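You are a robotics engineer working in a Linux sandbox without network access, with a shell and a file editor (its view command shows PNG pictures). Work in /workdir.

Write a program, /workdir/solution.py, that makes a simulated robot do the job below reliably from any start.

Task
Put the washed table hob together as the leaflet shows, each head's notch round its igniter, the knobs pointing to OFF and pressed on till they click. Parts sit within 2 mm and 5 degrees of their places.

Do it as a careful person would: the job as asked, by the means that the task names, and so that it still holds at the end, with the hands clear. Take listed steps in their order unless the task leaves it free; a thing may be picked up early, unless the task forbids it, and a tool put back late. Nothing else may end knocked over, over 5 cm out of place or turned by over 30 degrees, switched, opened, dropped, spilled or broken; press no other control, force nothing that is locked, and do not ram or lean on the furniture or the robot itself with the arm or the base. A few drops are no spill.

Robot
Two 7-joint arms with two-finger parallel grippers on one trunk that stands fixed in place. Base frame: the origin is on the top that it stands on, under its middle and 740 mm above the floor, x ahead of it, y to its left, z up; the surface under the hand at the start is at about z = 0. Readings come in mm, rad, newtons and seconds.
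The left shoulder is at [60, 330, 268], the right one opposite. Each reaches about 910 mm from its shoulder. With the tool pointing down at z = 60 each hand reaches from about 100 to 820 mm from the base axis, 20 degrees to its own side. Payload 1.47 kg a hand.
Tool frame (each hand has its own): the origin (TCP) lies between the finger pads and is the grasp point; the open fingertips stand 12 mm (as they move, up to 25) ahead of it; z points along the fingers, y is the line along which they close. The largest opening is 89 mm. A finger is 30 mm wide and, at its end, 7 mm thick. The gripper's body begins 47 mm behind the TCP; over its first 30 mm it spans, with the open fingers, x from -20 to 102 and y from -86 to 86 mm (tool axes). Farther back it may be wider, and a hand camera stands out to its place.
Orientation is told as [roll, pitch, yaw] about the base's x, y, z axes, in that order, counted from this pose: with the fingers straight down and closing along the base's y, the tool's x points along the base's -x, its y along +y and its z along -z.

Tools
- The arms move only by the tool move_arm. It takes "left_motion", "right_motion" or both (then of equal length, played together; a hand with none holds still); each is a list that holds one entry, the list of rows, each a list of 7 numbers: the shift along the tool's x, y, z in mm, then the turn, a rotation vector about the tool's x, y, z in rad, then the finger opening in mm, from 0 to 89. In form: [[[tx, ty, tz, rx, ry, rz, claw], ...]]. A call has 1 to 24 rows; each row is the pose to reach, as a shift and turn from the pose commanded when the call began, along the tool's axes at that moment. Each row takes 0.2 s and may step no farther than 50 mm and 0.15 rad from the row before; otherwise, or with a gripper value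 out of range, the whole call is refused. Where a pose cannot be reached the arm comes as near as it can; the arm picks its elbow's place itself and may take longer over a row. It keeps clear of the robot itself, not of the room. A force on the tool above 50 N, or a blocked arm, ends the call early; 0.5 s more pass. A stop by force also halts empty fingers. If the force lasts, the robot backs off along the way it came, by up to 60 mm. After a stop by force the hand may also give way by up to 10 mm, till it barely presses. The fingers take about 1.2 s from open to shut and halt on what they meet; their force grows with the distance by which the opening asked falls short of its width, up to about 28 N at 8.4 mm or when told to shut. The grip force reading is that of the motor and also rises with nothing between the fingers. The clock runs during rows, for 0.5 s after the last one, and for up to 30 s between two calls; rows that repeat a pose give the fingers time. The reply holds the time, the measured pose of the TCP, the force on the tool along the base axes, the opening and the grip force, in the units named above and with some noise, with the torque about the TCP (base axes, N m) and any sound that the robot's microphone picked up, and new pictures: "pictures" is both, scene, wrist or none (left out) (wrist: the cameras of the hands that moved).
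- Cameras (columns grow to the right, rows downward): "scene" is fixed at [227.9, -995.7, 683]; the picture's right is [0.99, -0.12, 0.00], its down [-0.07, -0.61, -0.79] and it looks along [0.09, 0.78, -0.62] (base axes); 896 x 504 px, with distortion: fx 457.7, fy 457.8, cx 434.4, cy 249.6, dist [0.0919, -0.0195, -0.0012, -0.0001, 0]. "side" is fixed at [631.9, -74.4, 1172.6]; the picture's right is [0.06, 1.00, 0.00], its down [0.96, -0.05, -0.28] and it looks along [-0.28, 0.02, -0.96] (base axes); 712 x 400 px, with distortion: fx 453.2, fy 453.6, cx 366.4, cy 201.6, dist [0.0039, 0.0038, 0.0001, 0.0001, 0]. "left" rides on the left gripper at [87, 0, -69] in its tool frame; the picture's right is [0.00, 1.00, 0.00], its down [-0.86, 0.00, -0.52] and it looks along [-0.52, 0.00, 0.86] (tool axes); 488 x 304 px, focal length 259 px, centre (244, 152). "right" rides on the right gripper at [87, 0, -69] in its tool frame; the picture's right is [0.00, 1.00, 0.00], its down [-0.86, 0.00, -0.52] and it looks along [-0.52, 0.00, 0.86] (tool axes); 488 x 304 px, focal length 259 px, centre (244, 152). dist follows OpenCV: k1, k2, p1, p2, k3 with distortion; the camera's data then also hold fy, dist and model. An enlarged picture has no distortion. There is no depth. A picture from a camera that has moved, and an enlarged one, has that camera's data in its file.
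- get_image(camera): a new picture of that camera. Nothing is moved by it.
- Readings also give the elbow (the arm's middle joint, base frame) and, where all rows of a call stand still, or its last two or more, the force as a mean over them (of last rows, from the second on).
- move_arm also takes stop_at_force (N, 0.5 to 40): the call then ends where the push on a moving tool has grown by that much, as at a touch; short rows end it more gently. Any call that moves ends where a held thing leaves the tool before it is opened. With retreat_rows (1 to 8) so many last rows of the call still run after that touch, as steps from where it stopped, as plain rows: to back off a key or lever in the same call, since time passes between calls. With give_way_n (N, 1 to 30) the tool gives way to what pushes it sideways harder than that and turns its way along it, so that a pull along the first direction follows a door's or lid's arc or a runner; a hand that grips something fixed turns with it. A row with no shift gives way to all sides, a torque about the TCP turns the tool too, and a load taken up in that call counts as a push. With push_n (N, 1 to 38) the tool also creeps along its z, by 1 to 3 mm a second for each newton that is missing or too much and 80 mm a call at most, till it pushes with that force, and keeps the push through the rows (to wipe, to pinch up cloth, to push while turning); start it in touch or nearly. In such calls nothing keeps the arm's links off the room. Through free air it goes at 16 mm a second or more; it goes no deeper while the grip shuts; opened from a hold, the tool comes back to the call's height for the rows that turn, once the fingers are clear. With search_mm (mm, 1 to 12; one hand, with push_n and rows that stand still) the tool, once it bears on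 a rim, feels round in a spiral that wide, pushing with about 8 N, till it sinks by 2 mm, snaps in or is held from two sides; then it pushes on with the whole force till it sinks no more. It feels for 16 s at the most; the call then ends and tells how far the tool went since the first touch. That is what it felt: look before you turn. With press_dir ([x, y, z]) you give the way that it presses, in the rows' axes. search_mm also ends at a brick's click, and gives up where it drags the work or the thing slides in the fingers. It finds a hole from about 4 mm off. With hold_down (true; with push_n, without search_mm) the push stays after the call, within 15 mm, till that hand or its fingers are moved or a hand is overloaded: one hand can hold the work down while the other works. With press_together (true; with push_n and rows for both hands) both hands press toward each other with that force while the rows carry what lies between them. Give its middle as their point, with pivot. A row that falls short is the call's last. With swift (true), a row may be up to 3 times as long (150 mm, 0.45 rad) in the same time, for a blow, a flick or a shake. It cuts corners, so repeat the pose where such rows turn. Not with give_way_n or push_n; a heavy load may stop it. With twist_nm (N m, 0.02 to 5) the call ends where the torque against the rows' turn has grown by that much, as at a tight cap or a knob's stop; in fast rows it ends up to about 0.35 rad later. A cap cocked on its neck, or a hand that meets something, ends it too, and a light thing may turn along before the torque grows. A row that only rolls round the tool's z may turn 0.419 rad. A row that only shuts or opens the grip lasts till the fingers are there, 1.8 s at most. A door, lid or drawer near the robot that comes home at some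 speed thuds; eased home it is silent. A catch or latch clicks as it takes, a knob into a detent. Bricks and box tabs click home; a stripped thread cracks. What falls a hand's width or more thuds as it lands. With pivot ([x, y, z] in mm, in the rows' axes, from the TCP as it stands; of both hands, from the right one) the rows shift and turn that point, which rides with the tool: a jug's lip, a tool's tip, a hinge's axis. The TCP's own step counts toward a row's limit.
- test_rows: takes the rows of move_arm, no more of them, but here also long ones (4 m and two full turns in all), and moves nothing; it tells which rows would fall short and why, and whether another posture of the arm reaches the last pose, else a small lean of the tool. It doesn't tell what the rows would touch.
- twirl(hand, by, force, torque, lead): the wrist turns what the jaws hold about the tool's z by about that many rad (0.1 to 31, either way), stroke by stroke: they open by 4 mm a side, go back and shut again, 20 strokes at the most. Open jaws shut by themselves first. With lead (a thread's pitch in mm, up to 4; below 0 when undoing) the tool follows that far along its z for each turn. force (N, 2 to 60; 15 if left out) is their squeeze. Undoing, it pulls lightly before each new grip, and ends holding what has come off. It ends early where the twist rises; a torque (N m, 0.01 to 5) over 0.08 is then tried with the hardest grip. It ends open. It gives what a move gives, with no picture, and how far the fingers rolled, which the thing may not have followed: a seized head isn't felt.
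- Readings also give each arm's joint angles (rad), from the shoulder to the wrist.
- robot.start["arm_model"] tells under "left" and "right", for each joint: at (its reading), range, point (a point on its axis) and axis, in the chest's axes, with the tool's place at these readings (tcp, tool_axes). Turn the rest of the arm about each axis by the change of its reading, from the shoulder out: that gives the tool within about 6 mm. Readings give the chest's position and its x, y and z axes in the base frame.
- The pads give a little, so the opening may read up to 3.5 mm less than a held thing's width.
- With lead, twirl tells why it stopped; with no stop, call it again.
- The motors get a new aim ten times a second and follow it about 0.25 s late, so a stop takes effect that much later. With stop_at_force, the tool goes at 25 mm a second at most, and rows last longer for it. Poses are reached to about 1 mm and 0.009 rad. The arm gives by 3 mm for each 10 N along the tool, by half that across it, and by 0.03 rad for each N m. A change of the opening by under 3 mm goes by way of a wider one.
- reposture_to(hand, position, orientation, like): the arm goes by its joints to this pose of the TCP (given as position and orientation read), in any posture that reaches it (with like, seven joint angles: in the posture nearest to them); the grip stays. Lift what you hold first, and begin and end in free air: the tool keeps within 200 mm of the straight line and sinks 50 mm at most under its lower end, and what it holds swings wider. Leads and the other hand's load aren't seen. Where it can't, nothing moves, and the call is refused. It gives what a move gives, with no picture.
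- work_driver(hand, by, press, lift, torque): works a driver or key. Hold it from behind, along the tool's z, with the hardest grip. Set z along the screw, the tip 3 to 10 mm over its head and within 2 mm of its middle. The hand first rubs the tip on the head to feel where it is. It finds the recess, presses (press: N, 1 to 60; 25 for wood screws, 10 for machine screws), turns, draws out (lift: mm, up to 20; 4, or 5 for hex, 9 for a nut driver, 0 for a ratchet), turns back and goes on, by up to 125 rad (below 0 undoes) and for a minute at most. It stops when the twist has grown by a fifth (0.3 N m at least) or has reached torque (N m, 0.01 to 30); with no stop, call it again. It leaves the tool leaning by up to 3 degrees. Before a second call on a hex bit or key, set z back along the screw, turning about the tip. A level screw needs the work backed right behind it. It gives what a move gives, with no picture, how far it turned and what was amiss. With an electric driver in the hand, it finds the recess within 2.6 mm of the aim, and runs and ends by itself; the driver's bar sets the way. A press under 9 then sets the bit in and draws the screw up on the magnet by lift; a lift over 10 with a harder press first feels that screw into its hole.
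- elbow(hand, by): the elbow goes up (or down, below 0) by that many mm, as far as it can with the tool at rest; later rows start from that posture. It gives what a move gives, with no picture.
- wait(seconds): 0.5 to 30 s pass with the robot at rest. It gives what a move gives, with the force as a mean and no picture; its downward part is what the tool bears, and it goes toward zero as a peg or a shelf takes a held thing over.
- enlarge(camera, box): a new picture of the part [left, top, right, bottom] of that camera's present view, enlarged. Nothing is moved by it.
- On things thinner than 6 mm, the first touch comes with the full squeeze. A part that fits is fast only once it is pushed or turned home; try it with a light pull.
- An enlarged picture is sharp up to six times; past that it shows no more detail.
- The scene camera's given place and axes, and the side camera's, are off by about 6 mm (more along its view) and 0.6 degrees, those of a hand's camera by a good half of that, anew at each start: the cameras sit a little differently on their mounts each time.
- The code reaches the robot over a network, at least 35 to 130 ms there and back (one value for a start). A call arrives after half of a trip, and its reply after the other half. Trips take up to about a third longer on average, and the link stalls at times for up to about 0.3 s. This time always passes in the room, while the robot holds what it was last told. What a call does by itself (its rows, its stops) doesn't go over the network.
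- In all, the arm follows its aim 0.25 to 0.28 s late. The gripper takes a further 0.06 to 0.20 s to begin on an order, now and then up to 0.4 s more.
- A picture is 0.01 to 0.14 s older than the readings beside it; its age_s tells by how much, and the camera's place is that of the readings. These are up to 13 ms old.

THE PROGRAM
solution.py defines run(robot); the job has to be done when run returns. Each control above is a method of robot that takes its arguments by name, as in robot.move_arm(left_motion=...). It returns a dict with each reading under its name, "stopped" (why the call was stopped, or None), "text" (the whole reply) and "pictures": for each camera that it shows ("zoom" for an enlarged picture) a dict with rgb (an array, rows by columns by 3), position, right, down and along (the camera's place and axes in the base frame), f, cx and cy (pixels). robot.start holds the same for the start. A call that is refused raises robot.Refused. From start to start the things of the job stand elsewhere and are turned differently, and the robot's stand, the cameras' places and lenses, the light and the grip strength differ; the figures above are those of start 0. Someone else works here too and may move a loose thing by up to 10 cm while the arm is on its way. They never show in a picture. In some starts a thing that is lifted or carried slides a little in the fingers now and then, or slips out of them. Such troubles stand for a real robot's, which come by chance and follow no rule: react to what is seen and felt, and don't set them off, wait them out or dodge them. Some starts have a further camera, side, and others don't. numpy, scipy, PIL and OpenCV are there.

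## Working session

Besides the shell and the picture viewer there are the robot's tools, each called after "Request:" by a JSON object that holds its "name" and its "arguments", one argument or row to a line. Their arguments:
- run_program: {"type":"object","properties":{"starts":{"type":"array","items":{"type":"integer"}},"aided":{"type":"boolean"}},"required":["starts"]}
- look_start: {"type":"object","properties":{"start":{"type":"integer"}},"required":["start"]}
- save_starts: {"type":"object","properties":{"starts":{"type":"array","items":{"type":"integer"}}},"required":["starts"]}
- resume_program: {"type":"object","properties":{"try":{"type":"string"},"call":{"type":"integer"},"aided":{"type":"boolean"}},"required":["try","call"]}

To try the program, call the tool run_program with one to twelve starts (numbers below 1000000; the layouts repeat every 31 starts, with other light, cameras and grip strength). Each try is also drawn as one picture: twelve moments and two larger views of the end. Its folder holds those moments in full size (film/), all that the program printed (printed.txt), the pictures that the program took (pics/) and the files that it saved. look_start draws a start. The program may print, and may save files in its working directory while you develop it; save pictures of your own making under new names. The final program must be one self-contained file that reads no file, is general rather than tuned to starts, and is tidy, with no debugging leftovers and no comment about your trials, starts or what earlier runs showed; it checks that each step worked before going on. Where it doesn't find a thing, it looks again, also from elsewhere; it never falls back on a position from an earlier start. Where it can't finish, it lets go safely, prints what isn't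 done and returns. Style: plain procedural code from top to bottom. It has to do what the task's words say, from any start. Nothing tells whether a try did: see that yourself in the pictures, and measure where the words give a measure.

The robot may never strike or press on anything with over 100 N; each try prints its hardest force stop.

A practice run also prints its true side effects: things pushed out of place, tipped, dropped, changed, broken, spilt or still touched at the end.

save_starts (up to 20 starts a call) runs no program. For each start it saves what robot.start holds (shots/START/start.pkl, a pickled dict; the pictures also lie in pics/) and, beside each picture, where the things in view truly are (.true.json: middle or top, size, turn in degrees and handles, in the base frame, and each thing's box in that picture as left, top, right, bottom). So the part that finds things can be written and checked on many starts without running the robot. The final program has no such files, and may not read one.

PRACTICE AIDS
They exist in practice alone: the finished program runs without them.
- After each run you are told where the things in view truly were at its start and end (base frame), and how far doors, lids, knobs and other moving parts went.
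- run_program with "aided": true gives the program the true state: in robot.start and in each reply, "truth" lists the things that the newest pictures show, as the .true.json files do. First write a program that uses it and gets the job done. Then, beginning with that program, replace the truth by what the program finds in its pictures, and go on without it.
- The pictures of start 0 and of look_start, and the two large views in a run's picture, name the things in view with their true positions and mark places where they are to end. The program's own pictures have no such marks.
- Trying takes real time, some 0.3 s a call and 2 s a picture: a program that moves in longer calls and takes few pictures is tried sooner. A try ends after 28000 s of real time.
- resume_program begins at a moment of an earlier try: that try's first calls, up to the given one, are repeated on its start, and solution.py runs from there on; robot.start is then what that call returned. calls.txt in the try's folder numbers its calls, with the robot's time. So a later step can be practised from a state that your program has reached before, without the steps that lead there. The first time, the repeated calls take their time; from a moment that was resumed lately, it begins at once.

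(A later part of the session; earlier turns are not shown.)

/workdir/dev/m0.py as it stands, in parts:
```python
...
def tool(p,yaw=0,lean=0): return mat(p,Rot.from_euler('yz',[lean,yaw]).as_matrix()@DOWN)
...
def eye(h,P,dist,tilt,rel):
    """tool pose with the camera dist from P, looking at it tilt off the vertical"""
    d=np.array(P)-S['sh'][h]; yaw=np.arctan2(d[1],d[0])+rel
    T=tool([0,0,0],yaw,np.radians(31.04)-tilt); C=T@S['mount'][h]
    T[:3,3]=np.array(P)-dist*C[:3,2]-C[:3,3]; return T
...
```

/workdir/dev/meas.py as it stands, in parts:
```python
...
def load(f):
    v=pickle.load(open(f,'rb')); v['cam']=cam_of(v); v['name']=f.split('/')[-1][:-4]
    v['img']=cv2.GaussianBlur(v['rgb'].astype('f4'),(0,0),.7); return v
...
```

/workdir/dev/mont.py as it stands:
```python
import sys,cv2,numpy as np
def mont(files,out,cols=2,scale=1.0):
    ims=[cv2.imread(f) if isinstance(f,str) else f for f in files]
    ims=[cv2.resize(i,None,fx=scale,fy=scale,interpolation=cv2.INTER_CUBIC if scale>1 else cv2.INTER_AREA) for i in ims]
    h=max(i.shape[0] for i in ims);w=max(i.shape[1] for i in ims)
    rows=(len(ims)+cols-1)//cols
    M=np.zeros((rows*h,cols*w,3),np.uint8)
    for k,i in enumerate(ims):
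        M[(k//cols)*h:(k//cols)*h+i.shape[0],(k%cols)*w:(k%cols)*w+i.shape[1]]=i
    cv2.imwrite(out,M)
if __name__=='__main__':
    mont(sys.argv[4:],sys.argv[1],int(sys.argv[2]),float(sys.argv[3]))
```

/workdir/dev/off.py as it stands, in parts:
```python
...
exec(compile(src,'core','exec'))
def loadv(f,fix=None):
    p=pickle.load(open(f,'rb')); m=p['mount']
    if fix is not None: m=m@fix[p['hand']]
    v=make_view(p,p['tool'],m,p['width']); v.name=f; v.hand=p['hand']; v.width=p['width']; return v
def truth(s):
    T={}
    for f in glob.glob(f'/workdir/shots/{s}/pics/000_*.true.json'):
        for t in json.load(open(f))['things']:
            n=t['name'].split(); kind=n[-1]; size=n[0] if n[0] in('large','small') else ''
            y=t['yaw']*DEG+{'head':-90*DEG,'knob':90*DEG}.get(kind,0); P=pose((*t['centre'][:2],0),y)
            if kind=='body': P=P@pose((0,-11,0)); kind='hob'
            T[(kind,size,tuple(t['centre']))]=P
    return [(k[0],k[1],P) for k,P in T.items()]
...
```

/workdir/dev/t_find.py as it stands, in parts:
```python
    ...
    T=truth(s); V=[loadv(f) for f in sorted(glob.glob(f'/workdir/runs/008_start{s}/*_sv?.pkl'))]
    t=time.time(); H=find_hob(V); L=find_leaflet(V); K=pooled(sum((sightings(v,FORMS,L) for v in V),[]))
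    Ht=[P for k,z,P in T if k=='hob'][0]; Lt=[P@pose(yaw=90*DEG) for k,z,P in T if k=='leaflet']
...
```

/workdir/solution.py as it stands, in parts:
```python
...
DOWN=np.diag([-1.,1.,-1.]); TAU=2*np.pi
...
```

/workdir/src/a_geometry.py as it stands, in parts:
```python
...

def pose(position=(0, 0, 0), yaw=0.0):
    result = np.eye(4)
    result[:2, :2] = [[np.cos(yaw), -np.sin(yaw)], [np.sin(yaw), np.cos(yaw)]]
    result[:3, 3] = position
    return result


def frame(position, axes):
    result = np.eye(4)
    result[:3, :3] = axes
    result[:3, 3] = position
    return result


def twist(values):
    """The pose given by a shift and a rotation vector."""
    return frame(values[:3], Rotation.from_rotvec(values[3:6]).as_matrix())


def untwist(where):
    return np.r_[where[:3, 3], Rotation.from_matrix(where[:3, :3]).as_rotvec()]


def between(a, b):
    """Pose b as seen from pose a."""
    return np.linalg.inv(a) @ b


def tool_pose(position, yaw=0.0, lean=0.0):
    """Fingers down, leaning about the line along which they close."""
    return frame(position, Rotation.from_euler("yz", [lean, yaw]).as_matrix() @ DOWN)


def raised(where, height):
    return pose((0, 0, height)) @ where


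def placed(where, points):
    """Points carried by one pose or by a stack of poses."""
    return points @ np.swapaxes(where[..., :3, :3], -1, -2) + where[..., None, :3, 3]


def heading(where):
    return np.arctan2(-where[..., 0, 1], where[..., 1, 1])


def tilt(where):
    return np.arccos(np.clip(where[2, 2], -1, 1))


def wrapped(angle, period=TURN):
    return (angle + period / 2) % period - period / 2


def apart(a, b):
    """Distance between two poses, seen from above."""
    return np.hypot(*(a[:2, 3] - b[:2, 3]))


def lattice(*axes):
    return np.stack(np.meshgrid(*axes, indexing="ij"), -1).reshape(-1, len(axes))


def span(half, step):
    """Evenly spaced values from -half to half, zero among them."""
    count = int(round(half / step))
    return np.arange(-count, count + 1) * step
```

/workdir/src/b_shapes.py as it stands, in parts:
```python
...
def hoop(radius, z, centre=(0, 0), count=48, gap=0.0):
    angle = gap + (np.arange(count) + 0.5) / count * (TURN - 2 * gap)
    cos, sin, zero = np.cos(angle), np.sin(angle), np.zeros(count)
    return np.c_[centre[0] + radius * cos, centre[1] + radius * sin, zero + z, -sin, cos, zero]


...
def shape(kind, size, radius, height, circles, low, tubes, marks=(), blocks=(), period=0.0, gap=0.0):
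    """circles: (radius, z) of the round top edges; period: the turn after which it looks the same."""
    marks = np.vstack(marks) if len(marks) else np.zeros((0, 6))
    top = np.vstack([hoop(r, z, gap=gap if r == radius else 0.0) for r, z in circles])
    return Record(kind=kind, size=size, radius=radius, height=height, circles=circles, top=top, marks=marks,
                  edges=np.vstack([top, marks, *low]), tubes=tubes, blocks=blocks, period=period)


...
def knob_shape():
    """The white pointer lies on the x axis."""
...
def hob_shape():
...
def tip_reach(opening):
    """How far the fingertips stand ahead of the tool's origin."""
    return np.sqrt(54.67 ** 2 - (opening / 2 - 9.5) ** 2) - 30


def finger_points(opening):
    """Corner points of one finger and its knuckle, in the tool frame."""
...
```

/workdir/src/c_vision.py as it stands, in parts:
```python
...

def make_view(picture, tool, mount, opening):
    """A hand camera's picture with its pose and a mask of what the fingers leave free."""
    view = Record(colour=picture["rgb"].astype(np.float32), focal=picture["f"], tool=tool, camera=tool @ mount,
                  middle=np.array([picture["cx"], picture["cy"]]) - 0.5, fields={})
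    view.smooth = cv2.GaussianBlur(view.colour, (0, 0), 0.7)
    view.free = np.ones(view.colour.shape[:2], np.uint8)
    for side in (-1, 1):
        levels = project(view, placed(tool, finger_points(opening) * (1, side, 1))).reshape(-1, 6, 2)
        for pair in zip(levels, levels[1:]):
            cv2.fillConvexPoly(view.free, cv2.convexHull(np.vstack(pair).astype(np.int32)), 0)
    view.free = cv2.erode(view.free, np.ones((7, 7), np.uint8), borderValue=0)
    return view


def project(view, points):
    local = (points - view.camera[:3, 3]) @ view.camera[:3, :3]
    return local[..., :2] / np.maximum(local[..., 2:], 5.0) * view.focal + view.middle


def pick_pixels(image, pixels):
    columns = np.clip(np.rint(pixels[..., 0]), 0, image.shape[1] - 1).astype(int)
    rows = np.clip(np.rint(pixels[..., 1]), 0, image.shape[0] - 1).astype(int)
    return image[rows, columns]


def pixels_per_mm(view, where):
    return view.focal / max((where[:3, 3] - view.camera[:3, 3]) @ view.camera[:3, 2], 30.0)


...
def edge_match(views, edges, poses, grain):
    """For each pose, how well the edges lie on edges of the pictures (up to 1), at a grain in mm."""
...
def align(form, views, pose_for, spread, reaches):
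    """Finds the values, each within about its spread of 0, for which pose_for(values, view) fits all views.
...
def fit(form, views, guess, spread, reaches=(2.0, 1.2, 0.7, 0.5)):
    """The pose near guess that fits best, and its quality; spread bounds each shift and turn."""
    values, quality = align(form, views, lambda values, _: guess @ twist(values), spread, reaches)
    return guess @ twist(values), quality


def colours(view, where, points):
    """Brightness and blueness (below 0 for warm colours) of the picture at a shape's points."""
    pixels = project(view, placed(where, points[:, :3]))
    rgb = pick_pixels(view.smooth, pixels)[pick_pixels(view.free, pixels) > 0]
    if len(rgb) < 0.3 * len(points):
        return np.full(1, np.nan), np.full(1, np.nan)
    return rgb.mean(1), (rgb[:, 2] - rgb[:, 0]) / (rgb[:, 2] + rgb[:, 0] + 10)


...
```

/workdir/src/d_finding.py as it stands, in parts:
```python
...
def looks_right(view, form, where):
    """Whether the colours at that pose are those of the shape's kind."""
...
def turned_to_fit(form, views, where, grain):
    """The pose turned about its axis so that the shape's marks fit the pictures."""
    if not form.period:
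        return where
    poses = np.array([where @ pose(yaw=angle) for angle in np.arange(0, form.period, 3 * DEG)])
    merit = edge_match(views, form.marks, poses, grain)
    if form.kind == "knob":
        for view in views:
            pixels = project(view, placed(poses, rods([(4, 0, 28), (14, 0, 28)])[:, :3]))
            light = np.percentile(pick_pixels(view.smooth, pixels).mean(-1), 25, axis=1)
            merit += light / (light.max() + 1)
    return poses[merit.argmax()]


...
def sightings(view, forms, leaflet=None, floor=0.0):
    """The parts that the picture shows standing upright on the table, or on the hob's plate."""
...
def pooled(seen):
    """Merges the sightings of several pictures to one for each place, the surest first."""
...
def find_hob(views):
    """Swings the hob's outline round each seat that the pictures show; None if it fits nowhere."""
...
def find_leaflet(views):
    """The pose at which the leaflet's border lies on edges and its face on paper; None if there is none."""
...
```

View /workdir/view/a.png

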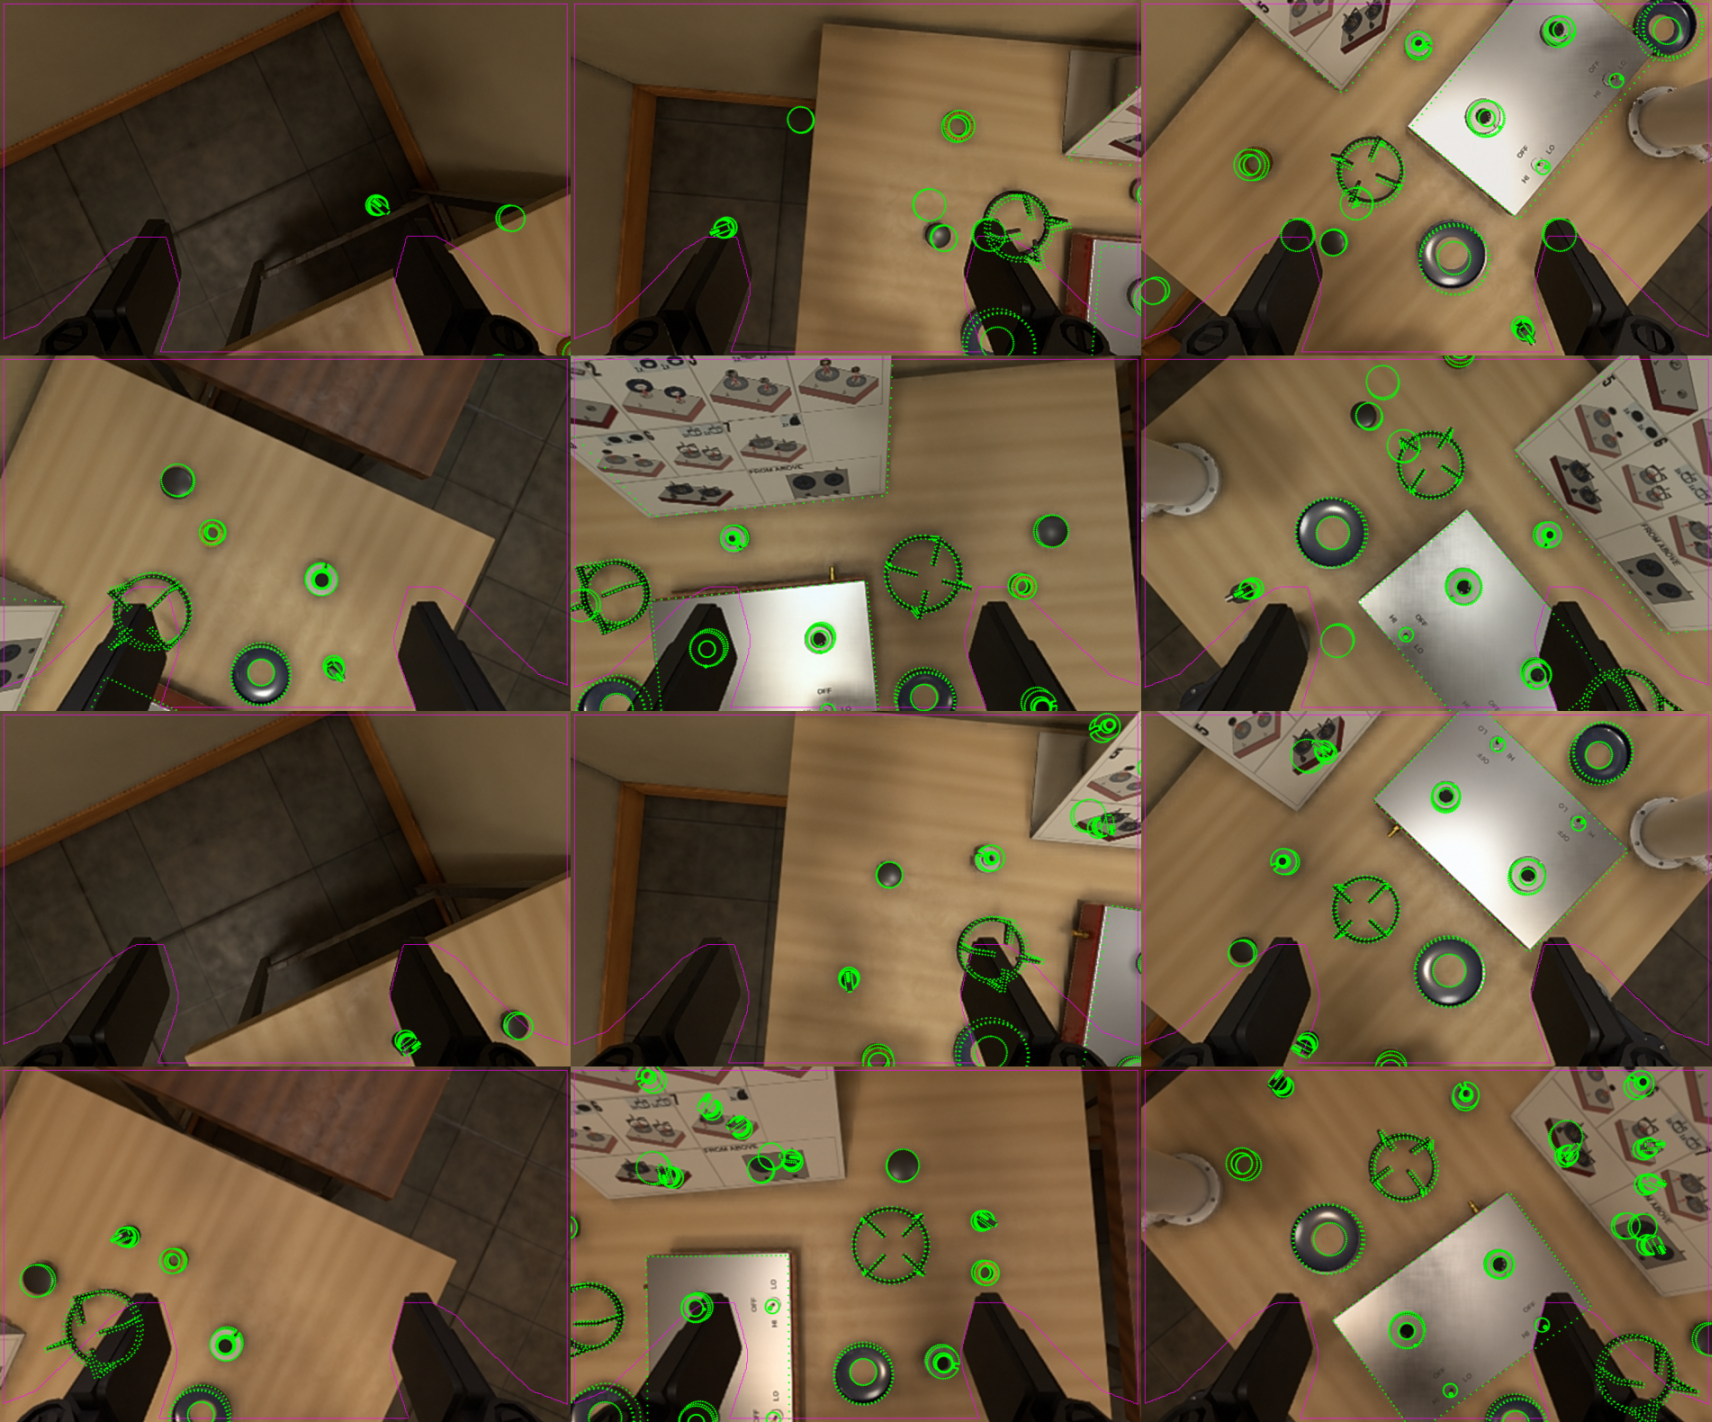

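```bash
cd /workdir && cat > dev/t_post.py <<'EOF'
from off import *
ims=[]
for s,c in [(3,'scene'),(8,'scene'),(15,'scene'),(19,'scene'),(22,'scene'),(0,'side'),(6,'side'),(27,'side'),(2,'scene'),(26,'scene')]:
    p=pickle.load(open(f'/workdir/shots/{s}/start.pkl','rb'))['pictures'].get(c)
    if p is None: continue
    R=np.c_[p['right'],p['down'],p['along']]; K=np.array([[p['f'],0,p['cx']],[0,p.get('fy',p['f']),p['cy']],[0,0,1]])
    pr=lambda P:cv2.projectPoints(((np.array(P,float)-p['position'])@R),np.zeros(3),np.zeros(3),K,np.array(p.get('dist',[0]*5),float))[0][:,0]
    u=pr([[0,0,80]])[0]; d=np.linalg.norm(np.array(p['position'])); k=380/(300*p['f']/d)
    M=np.array([[k,0,190-k*u[0]],[0,k,190-k*u[1]]]); im=cv2.warpAffine(p['rgb'][:,:,::-1],M,(380,380),flags=cv2.INTER_CUBIC); im=(255*(im/255)**.55).astype('u1')
    for z,col in((0,(0,255,0)),(100,(0,255,255))):
        for q in pr(hoop(50,z)[:,:3]): cv2.circle(im,tuple((q*k+M[:,2]).astype(int)),1,col,-1)
    for q in pr([[x,0,0] for x in range(0,101,10)]+[[0,0,z] for z in range(0,201,25)]): cv2.circle(im,tuple((q*k+M[:,2]).astype(int)),2,(0,0,255),-1)
    cv2.putText(im,f'{s}{c}',(3,14),0,.5,(255,255,255)); ims.append(im)
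mont(ims,'/workdir/view/a.png',5,1)
EOF
cd dev && python3 t_post.py
```

```text
(no output)
```

View /workdir/view/a.png

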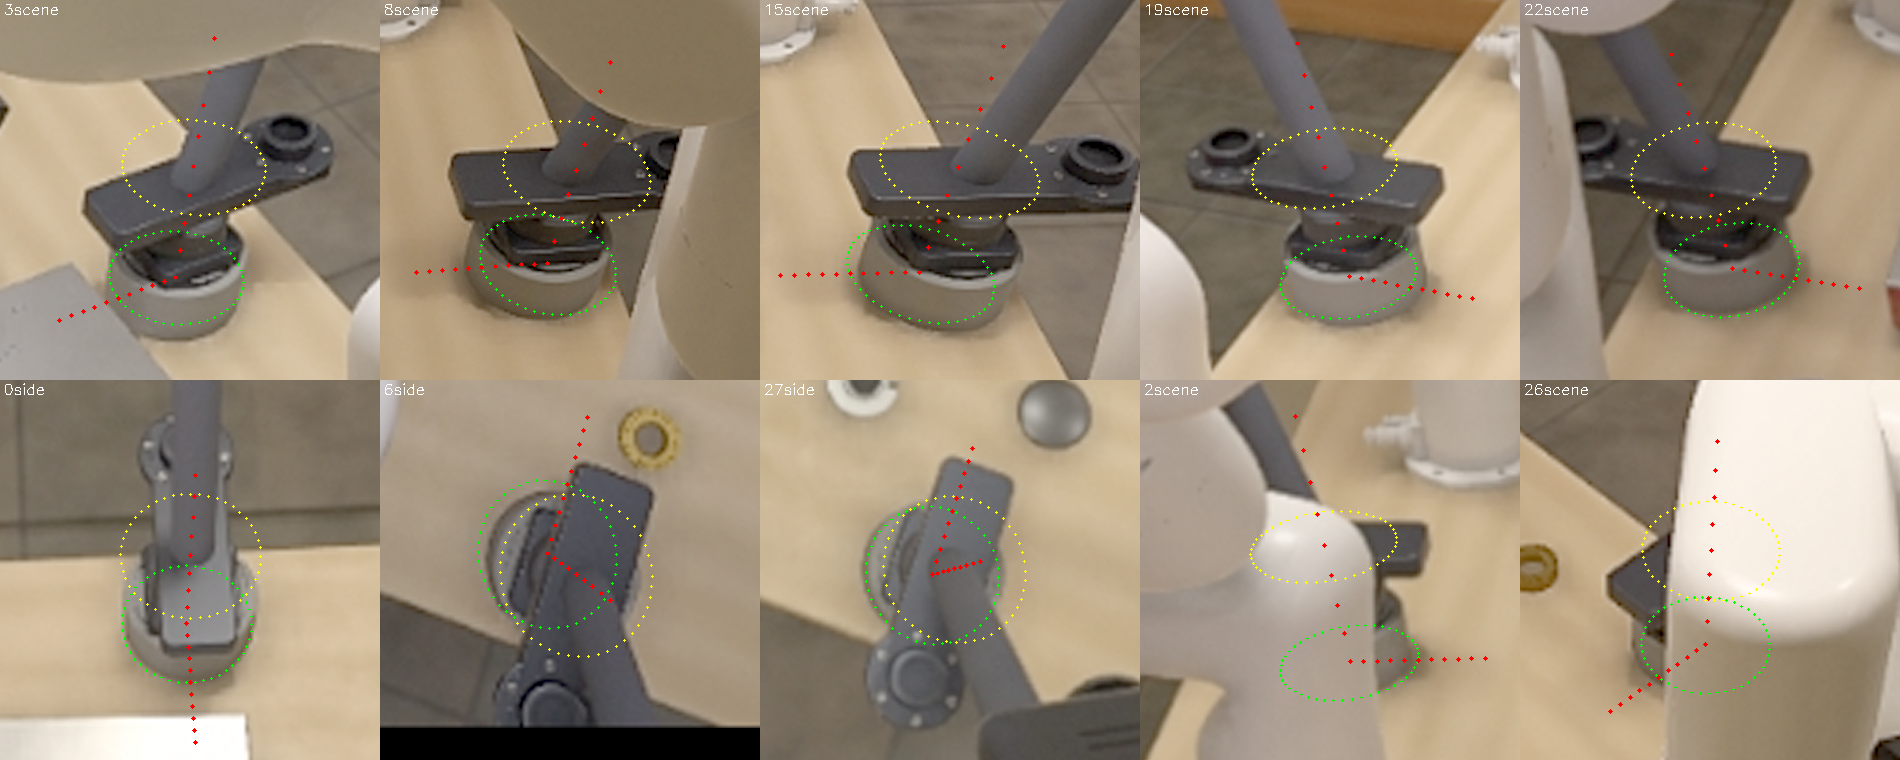

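```bash
cd /workdir/src && python3 - <<'EOF'
import re
s=open('c_vision.py').read()
old=s[s.index('def make_view'):s.index('def project')]
new='''def camera_pose(picture):
    axes = np.c_[picture["right"], picture["down"], picture["along"]]
    return frame(picture["position"], Rotation.from_matrix(axes).as_matrix())


def make_view(shot):
    """A shot made ready for use: colour cast removed, camera pose corrected, fingers masked."""
    picture, arm = shot.picture, shot.arm
    view = Record(colour=(picture["rgb"] * arm.tint).astype(np.float32), focal=picture["f"], fields={},
                  camera=camera_pose(picture) @ arm.camera_fix, middle=np.array([picture["cx"], picture["cy"]]) - 0.5)
    view.smooth = cv2.GaussianBlur(view.colour, (0, 0), 0.7)
    view.free = np.ones(view.colour.shape[:2], np.uint8)
    for side in (-1, 1):
        levels = project(view, placed(shot.tool, finger_points(shot.width) * (1, side, 1))).reshape(-1, 6, 2)
        for pair in zip(levels, levels[1:]):
            cv2.fillConvexPoly(view.free, cv2.convexHull(np.vstack(pair).astype(np.int32)), 0)
    rim = 7 if arm.calibrated else 37
    view.free = cv2.erode(view.free, np.ones((rim, rim), np.uint8))
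    view.free[:3] = view.free[-3:] = view.free[:, :3] = view.free[:, -3:] = 0
    return view


def wood_tint(views):
    """Channel gains that give the table top, which fills most of the work area, its usual colour."""
    spots = np.c_[lattice(np.arange(0, 560, 10), span(400, 10)), np.zeros(56 * 81)]
    rgb = np.vstack([pick_pixels(view.smooth, project(view, spots))[pick_pixels(view.free, project(view, spots)) > 0]
                     for view in views]) + 1
    wood = rgb[(rgb[:, 0] > 1.3 * rgb[:, 2]) & (rgb[:, 1] > np.percentile(rgb[:, 1], 20))]
    return np.array([1.24, 1.0, 0.69]) / np.median(wood / wood[:, 1:2], axis=0) if len(wood) > 50 else np.ones(3)


'''
s=s.replace(old,new); open('c_vision.py','w').write(s)
s=open('/workdir/dev/off.py').read()
old=s[s.index('def loadv'):s.index('def truth')]
new='''def loadv(f,fix=None,tint=np.ones(3)):
    p=pickle.load(open(f,'rb'))
    if 'arm' in p: arm=Record(**p['arm'])
    else: arm=Record(tint=tint,camera_fix=np.eye(4) if fix is None else fix[p['hand']],calibrated=fix is not None)
    v=make_view(Record(picture=p,arm=arm,tool=p['tool'],width=p['width'])); v.name=f; v.hand=p['hand']; v.width=p['width']; v.tool=p['tool']; v.extra=p.get('extra'); return v
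'''
open('/workdir/dev/off.py','w').write(s.replace(old,new))
s=open('/workdir/dev/t_find.py').read()
s=s.replace("    t=time.time();","    ti={h:wood_tint([v for v in V if v.hand==h][1:]) for h in('left','right')}; V=[loadv(v.name,tint=ti[v.hand]) for v in V]; print(*[x.round(2) for x in ti.values()],end=' ')\n    t=time.time();")
open('/workdir/dev/t_find.py','w').write(s)
EOF
cd ../dev && python3 t_find.py; python3 - <<'EOF'
from off import *
p=pickle.load(open('/workdir/runs/010_start0/Ldish_0hover.pkl','rb')); print(untwist(between(p['tool']@p['mount'],camera_pose(p))),p['f'],p['cx'],p['cy'])
EOF
```

```text
[1.08 1.   0.95] [1.06 1.   0.95] 0 13s hob [-1, -6, 1] leaf [-5, -3, 1] d0.97 h0.82 r0.84 c0.99 s0.93 d0.96 h0.68 r0.95 c0.94 s0.86 k0.70(yaw-17) k0.70(yaw16) | extra []
[1.   1.   1.02] [1.03 1.   1.  ] 1 12s hob [5, -3, 0] leaf True d0.89 h0.81 r0.92 c0.98 s0.88 d0.94 h0.91 r0.93 c1.06 s0.97 MISS  knob [  7. 114.] k0.58 | extra []
[0.98 1.   0.99] [0.97 1.   1.  ] 2 11s hob [3, -2, 0] leaf [3, 3, 1] d0.92 h0.88(yaw21) r0.89 c0.97 s0.83 d0.87 h0.83 r0.95 c0.92 s0.97 k0.67(yaw-31) k0.87 | extra []
[1.05 1.   0.93] [1.02 1.   0.97] 3 11s hob [2, -6, 2] leaf [-5, -1, 1] d0.92 h0.78 r0.88 c0.94 s0.91 d0.90 h0.74 r0.67 c0.98 s0.83 k0.72 k0.81 | extra [('knob', 0.49, [200.0, -585.0]), ('knob', 0.42, [424.0, -586.0])]
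[1.   1.   0.99] [0.94 1.   1.05] 4 11s hob [-2, 4, 0] leaf [-3, 6, 0] d0.84 h0.79(yaw-46) r0.79 c1.04 s0.90 d0.92 h0.86 r0.96 c0.96 s0.98 k0.82 k0.70(yaw-18) | extra []
[1.   1.   1.01] [0.97 1.   1.04] 5 12s hob [-1, -1, 0] leaf [1, 1, 0] d0.96 h0.87 r0.87 c1.02 s0.91 d0.92 h0.77 r0.96 c0.97 s0.81 k0.78 k0.82 | extra []
[1.02 1.   0.94] [1.06 1.   0.91] 6 11s hob [-3, 5, 0] leaf [2, 6, 1] d0.89 h0.85 r0.92 c0.99 s0.96 d0.88 h0.78 r0.80 c0.93 s0.88 k0.78 k0.77 | extra []
[1.05 1.   0.93] [1.01 1.   0.96] 7 13s hob [1, 2, 0] leaf [3, -4, 0] d0.81 h0.87 r0.90 c1.00 s0.84 d0.88 h0.87 r0.91 c0.98 s0.98 k0.82 k0.74 | extra []
[1.03 1.   0.99] [1.02 1.   1.01] 8 10s hob [-3, -5, 0] leaf [-4, -6, -1] d0.93 h0.86 r0.94 c1.02 s0.92 d0.96 h0.84 r0.92 c1.02 s0.93 k0.82 k0.76 | extra []
[1.   1.   1.03] [1.04 1.   1.01] 9 13s hob [-4, 8, -1] leaf [-11, 2, 2] d0.92 h0.71 r0.87 c0.96 s0.92 d0.90 h0.83 r0.97 c0.83 s0.86 k0.75 k0.79 | extra []
[1.01 1.   0.95] [0.94 1.   0.99] 10 13s hob [-7, -1, 0] leaf [3, -1, 1] d0.85 h0.72 r0.87 c0.95 s0.85 d0.91 h0.79 r0.88 c1.05 s0.87 k0.80 k0.82 | extra []
[0.98 1.   0.98] [1.01 1.   0.95] 11 12s hob [1, -1, 0] leaf [2, -9, 0] d0.85 h0.78 r0.94 c0.99 s0.97 d0.95 h0.77 r0.97 c0.96 s0.90 k0.80 k0.84 | extra []
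[ 5.83780280e-03  1.04632163e+00  3.96432375e-01 -3.76072598e-03
 -6.04746694e-04 -4.55569820e-05] 409.6 116.5 177.3
```

```bash
cd /workdir/dev && ls ../src && python3 - <<'EOF'
from off import *
for f in sorted(glob.glob('/workdir/runs/010_start0/*.pkl'))[::3]:
    p=pickle.load(open(f,'rb')); d=untwist(between(p['tool']@p['mount'],camera_pose(p))); print(f.split('/')[-1],d[:3].round(2),(d[3:]*1000).round(1),p.get('age_s'))
print(untwist(p['mount']).round(4))
EOF
```

```text
a_geometry.py
b_shapes.py
c_vision.py
d_finding.py
Lcap_0hover.pkl [0.04 1.32 0.87] [-3.3 -1.9 -0.3] 0.094
Lcap_3overz.pkl [-0.86  0.62  0.57] [-1.8 -3.3 -0.7] 0.126
Ldish_0hover.pkl [0.01 1.05 0.4 ] [-3.8 -0.6 -0. ] 0.092
Ldish_3overz.pkl [-0.    0.64  0.47] [-3.   0.8  0.6] 0.123
Lhead_0hover.pkl [0.67 0.82 0.79] [-3.1 -0.3 -0. ] 0.102
Lhead_3overz.pkl [0.42 0.85 0.66] [-2.3 -0.4 -0.3] 0.108
Lring_0hover.pkl [-0.63  0.26  0.32] [-4.1 -1.  -1.4] 0.122
Lring_3overz.pkl [-0.31  0.84  0.47] [-4.   0.4 -0.5] 0.116
Lsup_0hover.pkl [-0.96  0.77  0.66] [-1.9 -2.6 -0.5] 0.119
Lsup_3overz.pkl [-1.23  0.15 -0.  ] [-0.8 -2.3 -1.2] 0.099
Scap_0hover.pkl [-0.4   0.73  0.37] [-3.2 -1.8 -0.6] 0.095
Scap_3overz.pkl [-0.09  0.68  0.37] [-4.5  0.   0. ] 0.112
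Sdish_0hover.pkl [-1.09  1.22  0.78] [-3.  -1.1 -1.1] 0.119
Sdish_3overz.pkl [-1.21  1.12  0.52] [-2.1 -1.6 -1.5] 0.126
Shead_0hover.pkl [-0.59  0.41  0.05] [-2.7 -1.5 -0.5] 0.101
Shead_3overz.pkl [-0.57  0.42 -0.12] [ 0.2 -2.5 -2.1] 0.119
Sring_0hover.pkl [-0.18  1.4   0.84] [-4. -2. -1.] 0.096
Sring_3overz.pkl [-1.12  0.91  0.9 ] [-1.7 -2.8 -1.9] 0.121
Ssup_0hover.pkl [0.21 0.2  0.28] [-1.9  0.9 -0.2] 0.115
Ssup_3overz.pkl [-0.34  0.72  0.38] [-2.3 -0.8 -1.2] 0.102
knobR_0hover.pkl [0.49 0.1  0.46] [-1.8  0.7  1.2] 0.104
knobR_3overz.pkl [-1.18  0.23  0.5 ] [-1.6 -3.2 -0.7] 0.098
[ 87.4      0.3    -69.1     -0.425   -0.4242   1.5296]
```

```bash
cd /workdir/dev && cat > t_cal.py <<'EOF'
from off import *
hob=hob_shape(); H0=pose((275.4,-84,0),-1.8*DEG)
def cal(V,H,reaches):
    def pf(x,v): return v.camera@np.linalg.inv(v.camera@twist(x[3:]))@H@pose((x[0],x[1],0),x[2])
    x,q=align(hob,V,pf,(10,10,.05,5,5,5,.01,.01,.01),reaches); Hn=H@pose((x[0],x[1],0),x[2])
    return np.r_[Hn[:2,3],heading(Hn)/DEG].round(2),x[3:6].round(2),(x[6:]*1000).round(1),round(q,3)
for h in('left','right'):
  for pat in('*hob?','*[LS]s[ep][ai][tn]?'):
    for mode in('cam','tool'):
        V=[loadv(f) for f in sorted(glob.glob(f'/workdir/runs/007_start0/{h}_{pat}.pkl'))]
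        if mode=='tool':
            for v in V: v.camera=v.tool@pickle.load(open(v.name,'rb'))['mount']
        t=time.time(); print(h,pat,mode,len(V),*cal(V,H0,(8,5,3,2,1,.6,.5)),round(time.time()-t,1))
for n in('Ldish','Lhead','Lring','Lcap'):
    for k in('1grip','2over','3overz','4set'):
        p=pickle.load(open(f'/workdir/runs/010_start0/{n}_{k}.pkl','rb')); d=untwist(between(p['tool']@p['mount'],camera_pose(p))); print(n,k,d[:3].round(2),(d[3:]*1000).round(1))
EOF
python3 t_cal.py
```

```text
left *hob? cam 4 [275.24 -83.82  -2.3 ] [-0.1   3.8  -5.75] [ 2.   2.1 10.6] 0.654 0.3
left *hob? tool 4 [276.2  -84.27  -2.22] [-0.67  4.5  -5.7 ] [0.6 2.5 9. ] 0.681 0.3
left *[LS]s[ep][ai][tn]? cam 16 [275.44 -83.93  -2.02] [-0.57  2.1  -5.28] [-3.   3.2  6.4] 0.74 0.9
left *[LS]s[ep][ai][tn]? tool 16 [276.41 -84.52  -1.78] [-0.79  3.03 -5.21] [-3.5  2.8  2. ] 0.699 0.9
right *hob? cam 4 [275.42 -83.98  -2.03] [-1.44 -2.36 -0.75] [ 4.8 -2.5 -3.9] 0.95 0.3
right *hob? tool 4 [276.52 -84.52  -1.86] [-1.82 -1.44 -0.22] [ 4.  -2.8 -7.1] 0.947 0.3
right *[LS]s[ep][ai][tn]? cam 16 [275.35 -83.98  -2.15] [-1.04 -2.63 -0.45] [ 4.3 -4.  -1.9] 0.852 0.9
right *[LS]s[ep][ai][tn]? tool 16 [276.56 -84.45  -1.6 ] [-2.42 -2.08  0.16] [  2.2  -0.7 -10.3] 0.872 1.0
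Ldish 1grip [-0.26  1.09  0.42] [-4.   0.3 -1.2]
Ldish 2over [0.12 0.58 0.44] [-2.9  0.6  0.8]
Ldish 3overz [-0.    0.64  0.47] [-3.   0.8  0.6]
Ldish 4set [-0.27  0.77  0.03] [-2.4  1.   0.3]
Lhead 1grip [0.31 0.55 0.74] [-3.2 -0.1 -0. ]
Lhead 2over [0.52 0.85 0.66] [-2.3 -0.4 -0.3]
Lhead 3overz [0.42 0.85 0.66] [-2.3 -0.4 -0.3]
Lhead 4set [0.58 0.94 0.56] [-2.5  1.4  1. ]
Lring 1grip [-0.34  0.31  0.35] [-4.3 -1.6 -0.9]
Lring 2over [-0.18  0.79  0.44] [-3.9  0.3 -0.2]
Lring 3overz [-0.31  0.84  0.47] [-4.   0.4 -0.5]
Lring 4set [0.18 0.78 0.12] [-2.5 -0.4  0.7]
Lcap 1grip [-0.54  1.21  0.81] [-3.6 -0.6 -1.3]
Lcap 2over [-0.86  0.62  0.57] [-1.7 -3.2 -0.8]
Lcap 3overz [-0.86  0.62  0.57] [-1.8 -3.3 -0.7]
Lcap 4set [-1.39  0.37  0.54] [-2.8 -1.7 -1.6]
```

```bash
cd /workdir/dev && cat > t_rel.py <<'EOF'
from off import *
for run in('010_start0','007_start0','008_start1','008_start4'):
  for h in('left','right'):
    P=[p for p in (pickle.load(open(f,'rb')) for f in sorted(glob.glob(f'/workdir/runs/{run}/*.pkl'))) if p['hand']==h]
    M=twist(np.array([87,0,-69,0,0,0.]))@frame((0,0,0),np.c_[(0,1,0),(-.8568,0,-.5157),(-.5157,0,.8568)])
    def res(x): return np.concatenate([untwist(between(twist(x[:6])@p['tool']@M@twist(x[6:]),camera_pose(p)))*[1,1,1,200,200,200] for p in P])
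    r=least_squares(lambda x:np.r_[res(x),x*[.01,.01,.01,2,2,2]*2] if 0 else np.r_[res(x),x*np.tile([.01,.01,.01,2,2,2],2)],np.zeros(12)); k=np.tile([1,1,1,1000,1000,1000],2)
    print(run,h,len(P),(r.x*k).round(2),'rms',res(r.x).reshape(-1,6).std(0).round(2),'raw',res(np.zeros(12)).reshape(-1,6).std(0).round(2))
EOF
python3 t_rel.py
```

```text
010_start0 left 30 [-0.62  0.38 -1.23  0.53  1.49 -0.2  -0.06  1.33 -1.53 -1.94 -0.16  0.24] rms [0.15 0.19 0.18 0.17 0.09 0.11] raw [0.29 0.25 0.17 0.26 0.23 0.19]
010_start0 right 36 [-0.95  0.37 -2.43  0.23  0.7   0.11  0.04  1.66 -2.15 -1.92 -1.21  0.33] rms [0.18 0.18 0.21 0.14 0.18 0.12] raw [0.68 0.4  0.24 0.18 0.26 0.15]
007_start0 left 35 [-0.85  0.58  0.12  0.71  1.08 -0.75 -0.02  0.56 -0.25 -1.92 -0.43 -0.24] rms [0.19 0.22 0.2  0.14 0.16 0.17] raw [0.48 0.3  0.16 0.26 0.29 0.2 ]
007_start0 right 38 [-0.97  0.3   0.09  0.3   0.9  -0.01  0.06  0.38 -0.04 -1.73 -0.43  0.84] rms [0.15 0.18 0.27 0.17 0.16 0.22] raw [0.55 0.42 0.42 0.26 0.26 0.26]
008_start1 left 3 [ 0.53 -0.52  1.25 -0.46 -1.28 -1.76 -0.82 -0.97  1.4  -0.86  0.01 -1.16] rms [0.01 0.03 0.04 0.06 0.16 0.24] raw [0.25 0.32 0.21 0.15 0.21 0.24]
008_start1 right 3 [ 4.26 -0.12  1.1   0.38 -0.73 -9.25 -3.9   0.62  1.82 -0.95  0.49 -8.05] rms [0.09 0.08 0.05 0.06 0.04 0.14] raw [0.7  0.49 0.15 0.01 0.13 0.14]
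008_start4 left 3 [ 1.5   0.07  0.93 -0.3  -0.22  5.75  2.51  0.43  0.94 -2.   -0.64  7.68] rms [0.08 0.15 0.02 0.07 0.04 0.09] raw [0.35 0.46 0.08 0.1  0.06 0.09]
008_start4 right 3 [ 1.75  1.14 -3.92 -0.08 -0.19 -8.2  -3.34  0.31 -3.5  -2.06 -0.2  -6.4 ] rms [0.17 0.06 0.1  0.06 0.06 0.19] raw [0.85 0.38 0.09 0.05 0.09 0.19]
```

```bash
cd /workdir/src && python3 - <<'EOF'
s=open('c_vision.py').read()
old=s[s.index('def camera_pose'):s.index('def make_view')]
s=s.replace(old,'')
s=s.replace('''    """A shot made ready for use: colour cast removed, camera pose corrected, fingers masked."""''','''    """A shot made ready for use: its camera placed, the colour cast removed, the fingers masked."""''')
s=s.replace('''    view = Record(colour=(picture["rgb"] * arm.tint).astype(np.float32), focal=picture["f"], fields={},
                  camera=camera_pose(picture) @ arm.camera_fix, middle=np.array([picture["cx"], picture["cy"]]) - 0.5)''',
'''    view = Record(arm=arm, camera=shot.tool @ arm.mount, colour=(picture["rgb"] * arm.tint).astype(np.float32),
                  focal=picture["f"], middle=np.array([picture["cx"], picture["cy"]]) - 0.5, fields={})''')
s=s.replace('''    spots = np.c_[lattice(np.arange(0, 560, 10), span(400, 10)), np.zeros(56 * 81)]
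    rgb = np.vstack([pick_pixels(view.smooth, project(view, spots))[pick_pixels(view.free, project(view, spots)) > 0]
                     for view in views]) + 1
''','''    spots = lattice(np.arange(0, 560, 10), span(400, 10), [0])
    rgb = np.vstack([free_pixels(view, spots) for view in views]) + 1
''')
s=s.replace('''def pixels_per_mm(''','''def free_pixels(view, points):
    """The colours at those of the points that the picture shows."""
    pixels = project(view, points)
    return pick_pixels(view.smooth, pixels)[pick_pixels(view.free, pixels) > 0]


def pixels_per_mm(''')
s=s.replace('''    pixels = project(view, placed(where, points[:, :3]))
    rgb = pick_pixels(view.smooth, pixels)[pick_pixels(view.free, pixels) > 0]
''','''    rgb = free_pixels(view, placed(where, points[:, :3]))
''')
open('c_vision.py','w').write(s)
s=open('/workdir/dev/off.py').read()
s=s.replace("arm=Record(tint=tint,camera_fix=np.eye(4) if fix is None else fix[p['hand']],calibrated=fix is not None)","arm=Record(name=p['hand'],tint=tint,mount=p['mount']@(np.eye(4) if fix is None else fix[p['hand']]),calibrated=fix is not None)")
open('/workdir/dev/off.py','w').write(s)
EOF
cat > e_arms.py <<'EOF'
# -------------------------------------------------------------------- arms

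def make_arm(robot, name):
    picture = robot.start["pictures"][name]
    side = 1 if name == "left" else -1
    arm = Record(robot=robot, name=name, side=side, shoulder=np.array([60.0, 330.0 * side, 268.0]), opening=89.0,
                 tint=np.ones(3), calibrated=False, parked=False, load=None, lens=picture["f"])
    take_readings(arm, robot.start)
    axes = Rotation.from_matrix(np.c_[picture["right"], picture["down"], picture["along"]]).as_matrix()
    arm.mount = between(arm.tool, frame(picture["position"], axes))
    arm.aim = arm.tool
    return arm


def take_readings(arm, reply):
    axes = Rotation.from_euler("xyz", reply[arm.name + "_orientation"]).as_matrix() @ DOWN
    arm.tool = frame(reply[arm.name + "_position"], axes)
    arm.width = reply[arm.name + "_width"]
    arm.force = np.array(reply.get(arm.name + "_mean force", reply[arm.name + "_wrist_force"]))
    arm.roll = np.pi + arm.side * reply[arm.name + "_joint angles"][6]
    arm.stopped = reply.get("stopped")
    arm.heard = str(reply.get("heard", ""))


def rows_to(arm, poses):
    return [[*map(float, untwist(between(arm.aim, where))), arm.opening] for where in poses]


def move(arm, poses, opening=None, **options):
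    """Takes the tool through the poses; True if it came to the last one without a stop.

    Rows count from the pose last commanded, which is kept as arm.aim and put right by the readings."""
    arm.parked = False
    if opening is not None:
        arm.opening = float(min(opening, 89.0))
    for start in range(0, len(poses), 24):
        some = poses[start:start + 24]
        take_readings(arm, arm.robot.move_arm(**{arm.name + "_motion": [rows_to(arm, some)]}, **options))
        arm.aim = some[-1]
        error = untwist(between(arm.aim, arm.tool))
        shift, turn = np.linalg.norm(error[:3]), np.linalg.norm(error[3:])
        if turn > 0.014 or "measured" in (arm.stopped or ""):
            arm.aim = arm.tool
        elif arm.stopped or shift > 2.0:
            arm.aim = frame(arm.tool[:3, 3], arm.aim[:3, :3])
        if arm.stopped or shift > 15.0 or turn > 0.05:
            return False
    return True


def straight(start, goal, step=46.0):
    """Poses on the straight way to goal, near enough to each other to serve as rows."""
    shift, turn = goal[:3, 3] - start[:3, 3], untwist(between(start, goal))[3:]
    count = int(np.ceil(max(np.linalg.norm(shift) / step, np.linalg.norm(turn) / 0.14, 1)))
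    return [frame(start[:3, 3] + shift * k / count, start[:3, :3] @ Rotation.from_rotvec(turn * k / count).as_matrix())
            for k in range(1, count + 1)]


def go(arm, goal, opening=None, step=46.0, **options):
    return move(arm, straight(arm.aim, goal, step) + [goal], opening, **options)


def settle(arm, goal, tolerance=0.5):
    """Corrects the tool's place until it reads as goal; False after a stop."""
    for _ in range(3):
        if apart(arm.tool, goal) < tolerance and abs(arm.tool[2, 3] - goal[2, 3]) < 2 * tolerance:
            break
        arm.aim = frame(arm.tool[:3, 3], arm.aim[:3, :3])
        if not go(arm, goal):
            return False
    return True


def set_fingers(arm, opening):
    move(arm, [arm.aim], opening)


def shoot(arm):
    picture = arm.robot.get_image(camera=arm.name)["pictures"][arm.name]
    return Record(arm=arm, picture=picture, tool=arm.tool, width=arm.width)


def shoot_close(arm, point, half):
    """An enlarged picture that reaches about half mm to each side of a point."""
    x, y, depth = between(arm.tool @ arm.mount, pose(point))[:3, 3]
    size = np.clip(arm.lens * half / max(depth, 30.0), 26, 152) * np.array([1.6, 1.0])
    middle = np.clip(arm.lens * np.array([x, y]) / max(depth, 30.0) + (244, 152), size, (488, 304) - size)
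    box = [int(round(value)) for value in (*(middle - size), *(middle + size))]
    picture = arm.robot.enlarge(camera=arm.name, box=box)["pictures"]["zoom"]
    return Record(arm=arm, picture=picture, tool=arm.tool, width=arm.width)


EOF
cat > f_room.py <<'EOF'
# ---------------------------------------------------------------- the room
# What stands in the way is kept as a map of heights.

CELL = 3.0
MAP_CORNER = np.array([-400.0, -1100.0])
TALL = 2000.0


def disc(x, y, radius):
    return hoop(radius, 0, (x, y), 24)[:, :2]


def slab(where, x_from, x_to, half_y):
    return placed(where, np.array([(x_from, -half_y, 0), (x_to, -half_y, 0), (x_to, half_y, 0), (x_from, half_y, 0)]))[:, :2]


def obstacles(world, without):
    """Outlines and heights of all known things, apart from the parts in without."""
    things = [(disc(0, 0, 53), 60), (slab(pose(), -115, 73, 29), 100), (slab(pose(), -300, 18, 19), TALL)]
    for arm in world.arms:
        things += [(disc(*arm.shoulder[:2], 64), 15), (disc(*arm.shoulder[:2], 52), TALL),
                   (slab(pose(arm.shoulder), -100, 0, 35), 70)]
    standing = [part for part in world.parts if part.where is not None]
    if world.leaflet is None:
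        things.append((slab(pose(), 480, 1000, 1100), 270))
    else:
        things += [(slab(world.leaflet, x, 96, 210), 1.37 * (x + 108)) for x in range(-96, 96, 12)]
        wall = max([slab(world.leaflet, -96, 96, 210)[:, 0].max()] + [part.where[0, 3] + 62 for part in standing])
        things.append((slab(pose(), wall, 1000, 1100), TALL))
    if world.hob is not None:
        things += [(slab(world.hob, -175, 175, 115), PLATE_Z), (slab(world.hob @ pose((0, 115, 0)), 100, 175, 25), 45)]
        for spot in (*SEATS.values(), *SPINDLES.values()):
            things.append((disc(*(world.hob @ pose((*spot, 0)))[:2, 3], 3), 80))
    for part in standing:
        if not any(part is other for other in without):
            points = placed(part.where, outline(part.form))
            things.append((cv2.convexHull(points[:, :2].astype(np.float32))[:, 0], points[:, 2].max()))
    return things


def outline(form):
    """Points on the cylinder that encloses a part."""
    return np.vstack([hoop(form.radius, z, count=16)[:, :3] for z in (0, form.height)] + [np.zeros(3)])


def height_map(world, margin, without=()):
    heights = np.zeros((int(2200 / CELL), int(1400 / CELL)), np.float32)
    for corners, height in sorted(obstacles(world, without), key=lambda thing: thing[1]):
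        cv2.fillConvexPoly(heights, np.rint((corners - MAP_CORNER) / CELL).astype(np.int32), float(height))
    size = 2 * int(round(margin / CELL)) + 1
    return cv2.dilate(heights, cv2.getStructuringElement(cv2.MORPH_ELLIPSE, (size, size)))


def intrusion(heights, tools, points):
    """For each tool pose, how far it would have to rise for the points to clear the map."""
    points = placed(tools, points)
    return (pick_pixels(heights, (points[..., :2] - MAP_CORNER) / CELL) - points[..., 2]).max(-1)


def hand_points(opening):
    """Points on the fingers, the gripper's body, its camera and the wrist, in the tool frame."""
    finger = finger_points(opening)
    wrist = [hoop(52, z, count=12)[:, :3] for z in (-120, -180, -240, -300)]
    return np.vstack([finger, finger * (1, -1, 1), lattice(span(38, 19), span(52, 26), [-40]),
                      lattice([58, 80, 105], span(30, 30), [-43]), lattice([-60], span(30, 30), [-66]), *wrist])


def roll_of(arm, tools):
    """The tool's heading counted from the line out of the shoulder; the wrist cannot pass through 0."""
    out = tools[..., :3, 3] - 250 * tools[..., :3, 2] - arm.shoulder
    return (heading(tools) - np.arctan2(out[..., 1], out[..., 0])) % TURN


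def strain(arm, tools):
    """A cost for each tool pose: 0 where the arm is at ease, infinite where it cannot get."""
    axis = tools[..., :3, 2]
    flange = tools[..., :3, 3] - 250 * axis - arm.shoulder
    out = flange * (1, 1, 0)
    spread = np.linalg.norm(out, axis=-1)
    out -= (out * axis).sum(-1, keepdims=True) * axis
    stretch = np.linalg.norm(flange - 76 * out / np.linalg.norm(out, axis=-1, keepdims=True), axis=-1)
    roll = abs(roll_of(arm, tools) - np.pi)
    cost = 0.1 * roll ** 2 + np.maximum(0, stretch - 600) / 40 + np.maximum(0, 150 - stretch) / 40
    return np.where((stretch > 113) & (stretch < 642) & (spread > 120) & (roll < 163 * DEG), cost, np.inf)


def swing(arm, start, goal, bulge=0.0, roll=None):
    """Poses from start to goal on an arc round the shoulder, bulging outward by so many mm."""
    ends = []
    for tool in (start, goal):
        x, y = tool[:2, 3] - arm.shoulder[:2]
        bearing, yaw = np.arctan2(y, x), heading(tool)
        yaw += TURN * round((roll_of(arm, tool) + bearing - yaw) / TURN)
        lean = Rotation.from_matrix(pose(yaw=-yaw)[:3, :3] @ tool[:3, :3] @ DOWN).as_rotvec()
        ends.append(np.r_[np.hypot(x, y), bearing, tool[2, 3], yaw, lean])
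    if roll is not None:
        ends[0][3] += TURN * round((roll + ends[0][1] - ends[0][3]) / TURN)
    change = ends[1] - ends[0]
    length = np.linalg.norm([abs(change[0]) + 2 * abs(bulge), change[1] * max(ends[0][0], ends[1][0]), change[2]])
    poses = []
    for share in np.linspace(0, 1, int(np.ceil(max(length / 34, np.linalg.norm(change[3:]) / 0.135, 1))) + 1):
        radius, bearing, z, yaw, *lean = ends[0] + change * share
        radius += bulge * np.sin(np.pi * share)
        position = (arm.shoulder[0] + radius * np.cos(bearing), arm.shoulder[1] + radius * np.sin(bearing), z)
        poses.append(pose(position, yaw) @ frame((0, 0, 0), Rotation.from_rotvec(lean).as_matrix() @ DOWN))
    return np.array(poses)


def route(world, arm, goal):
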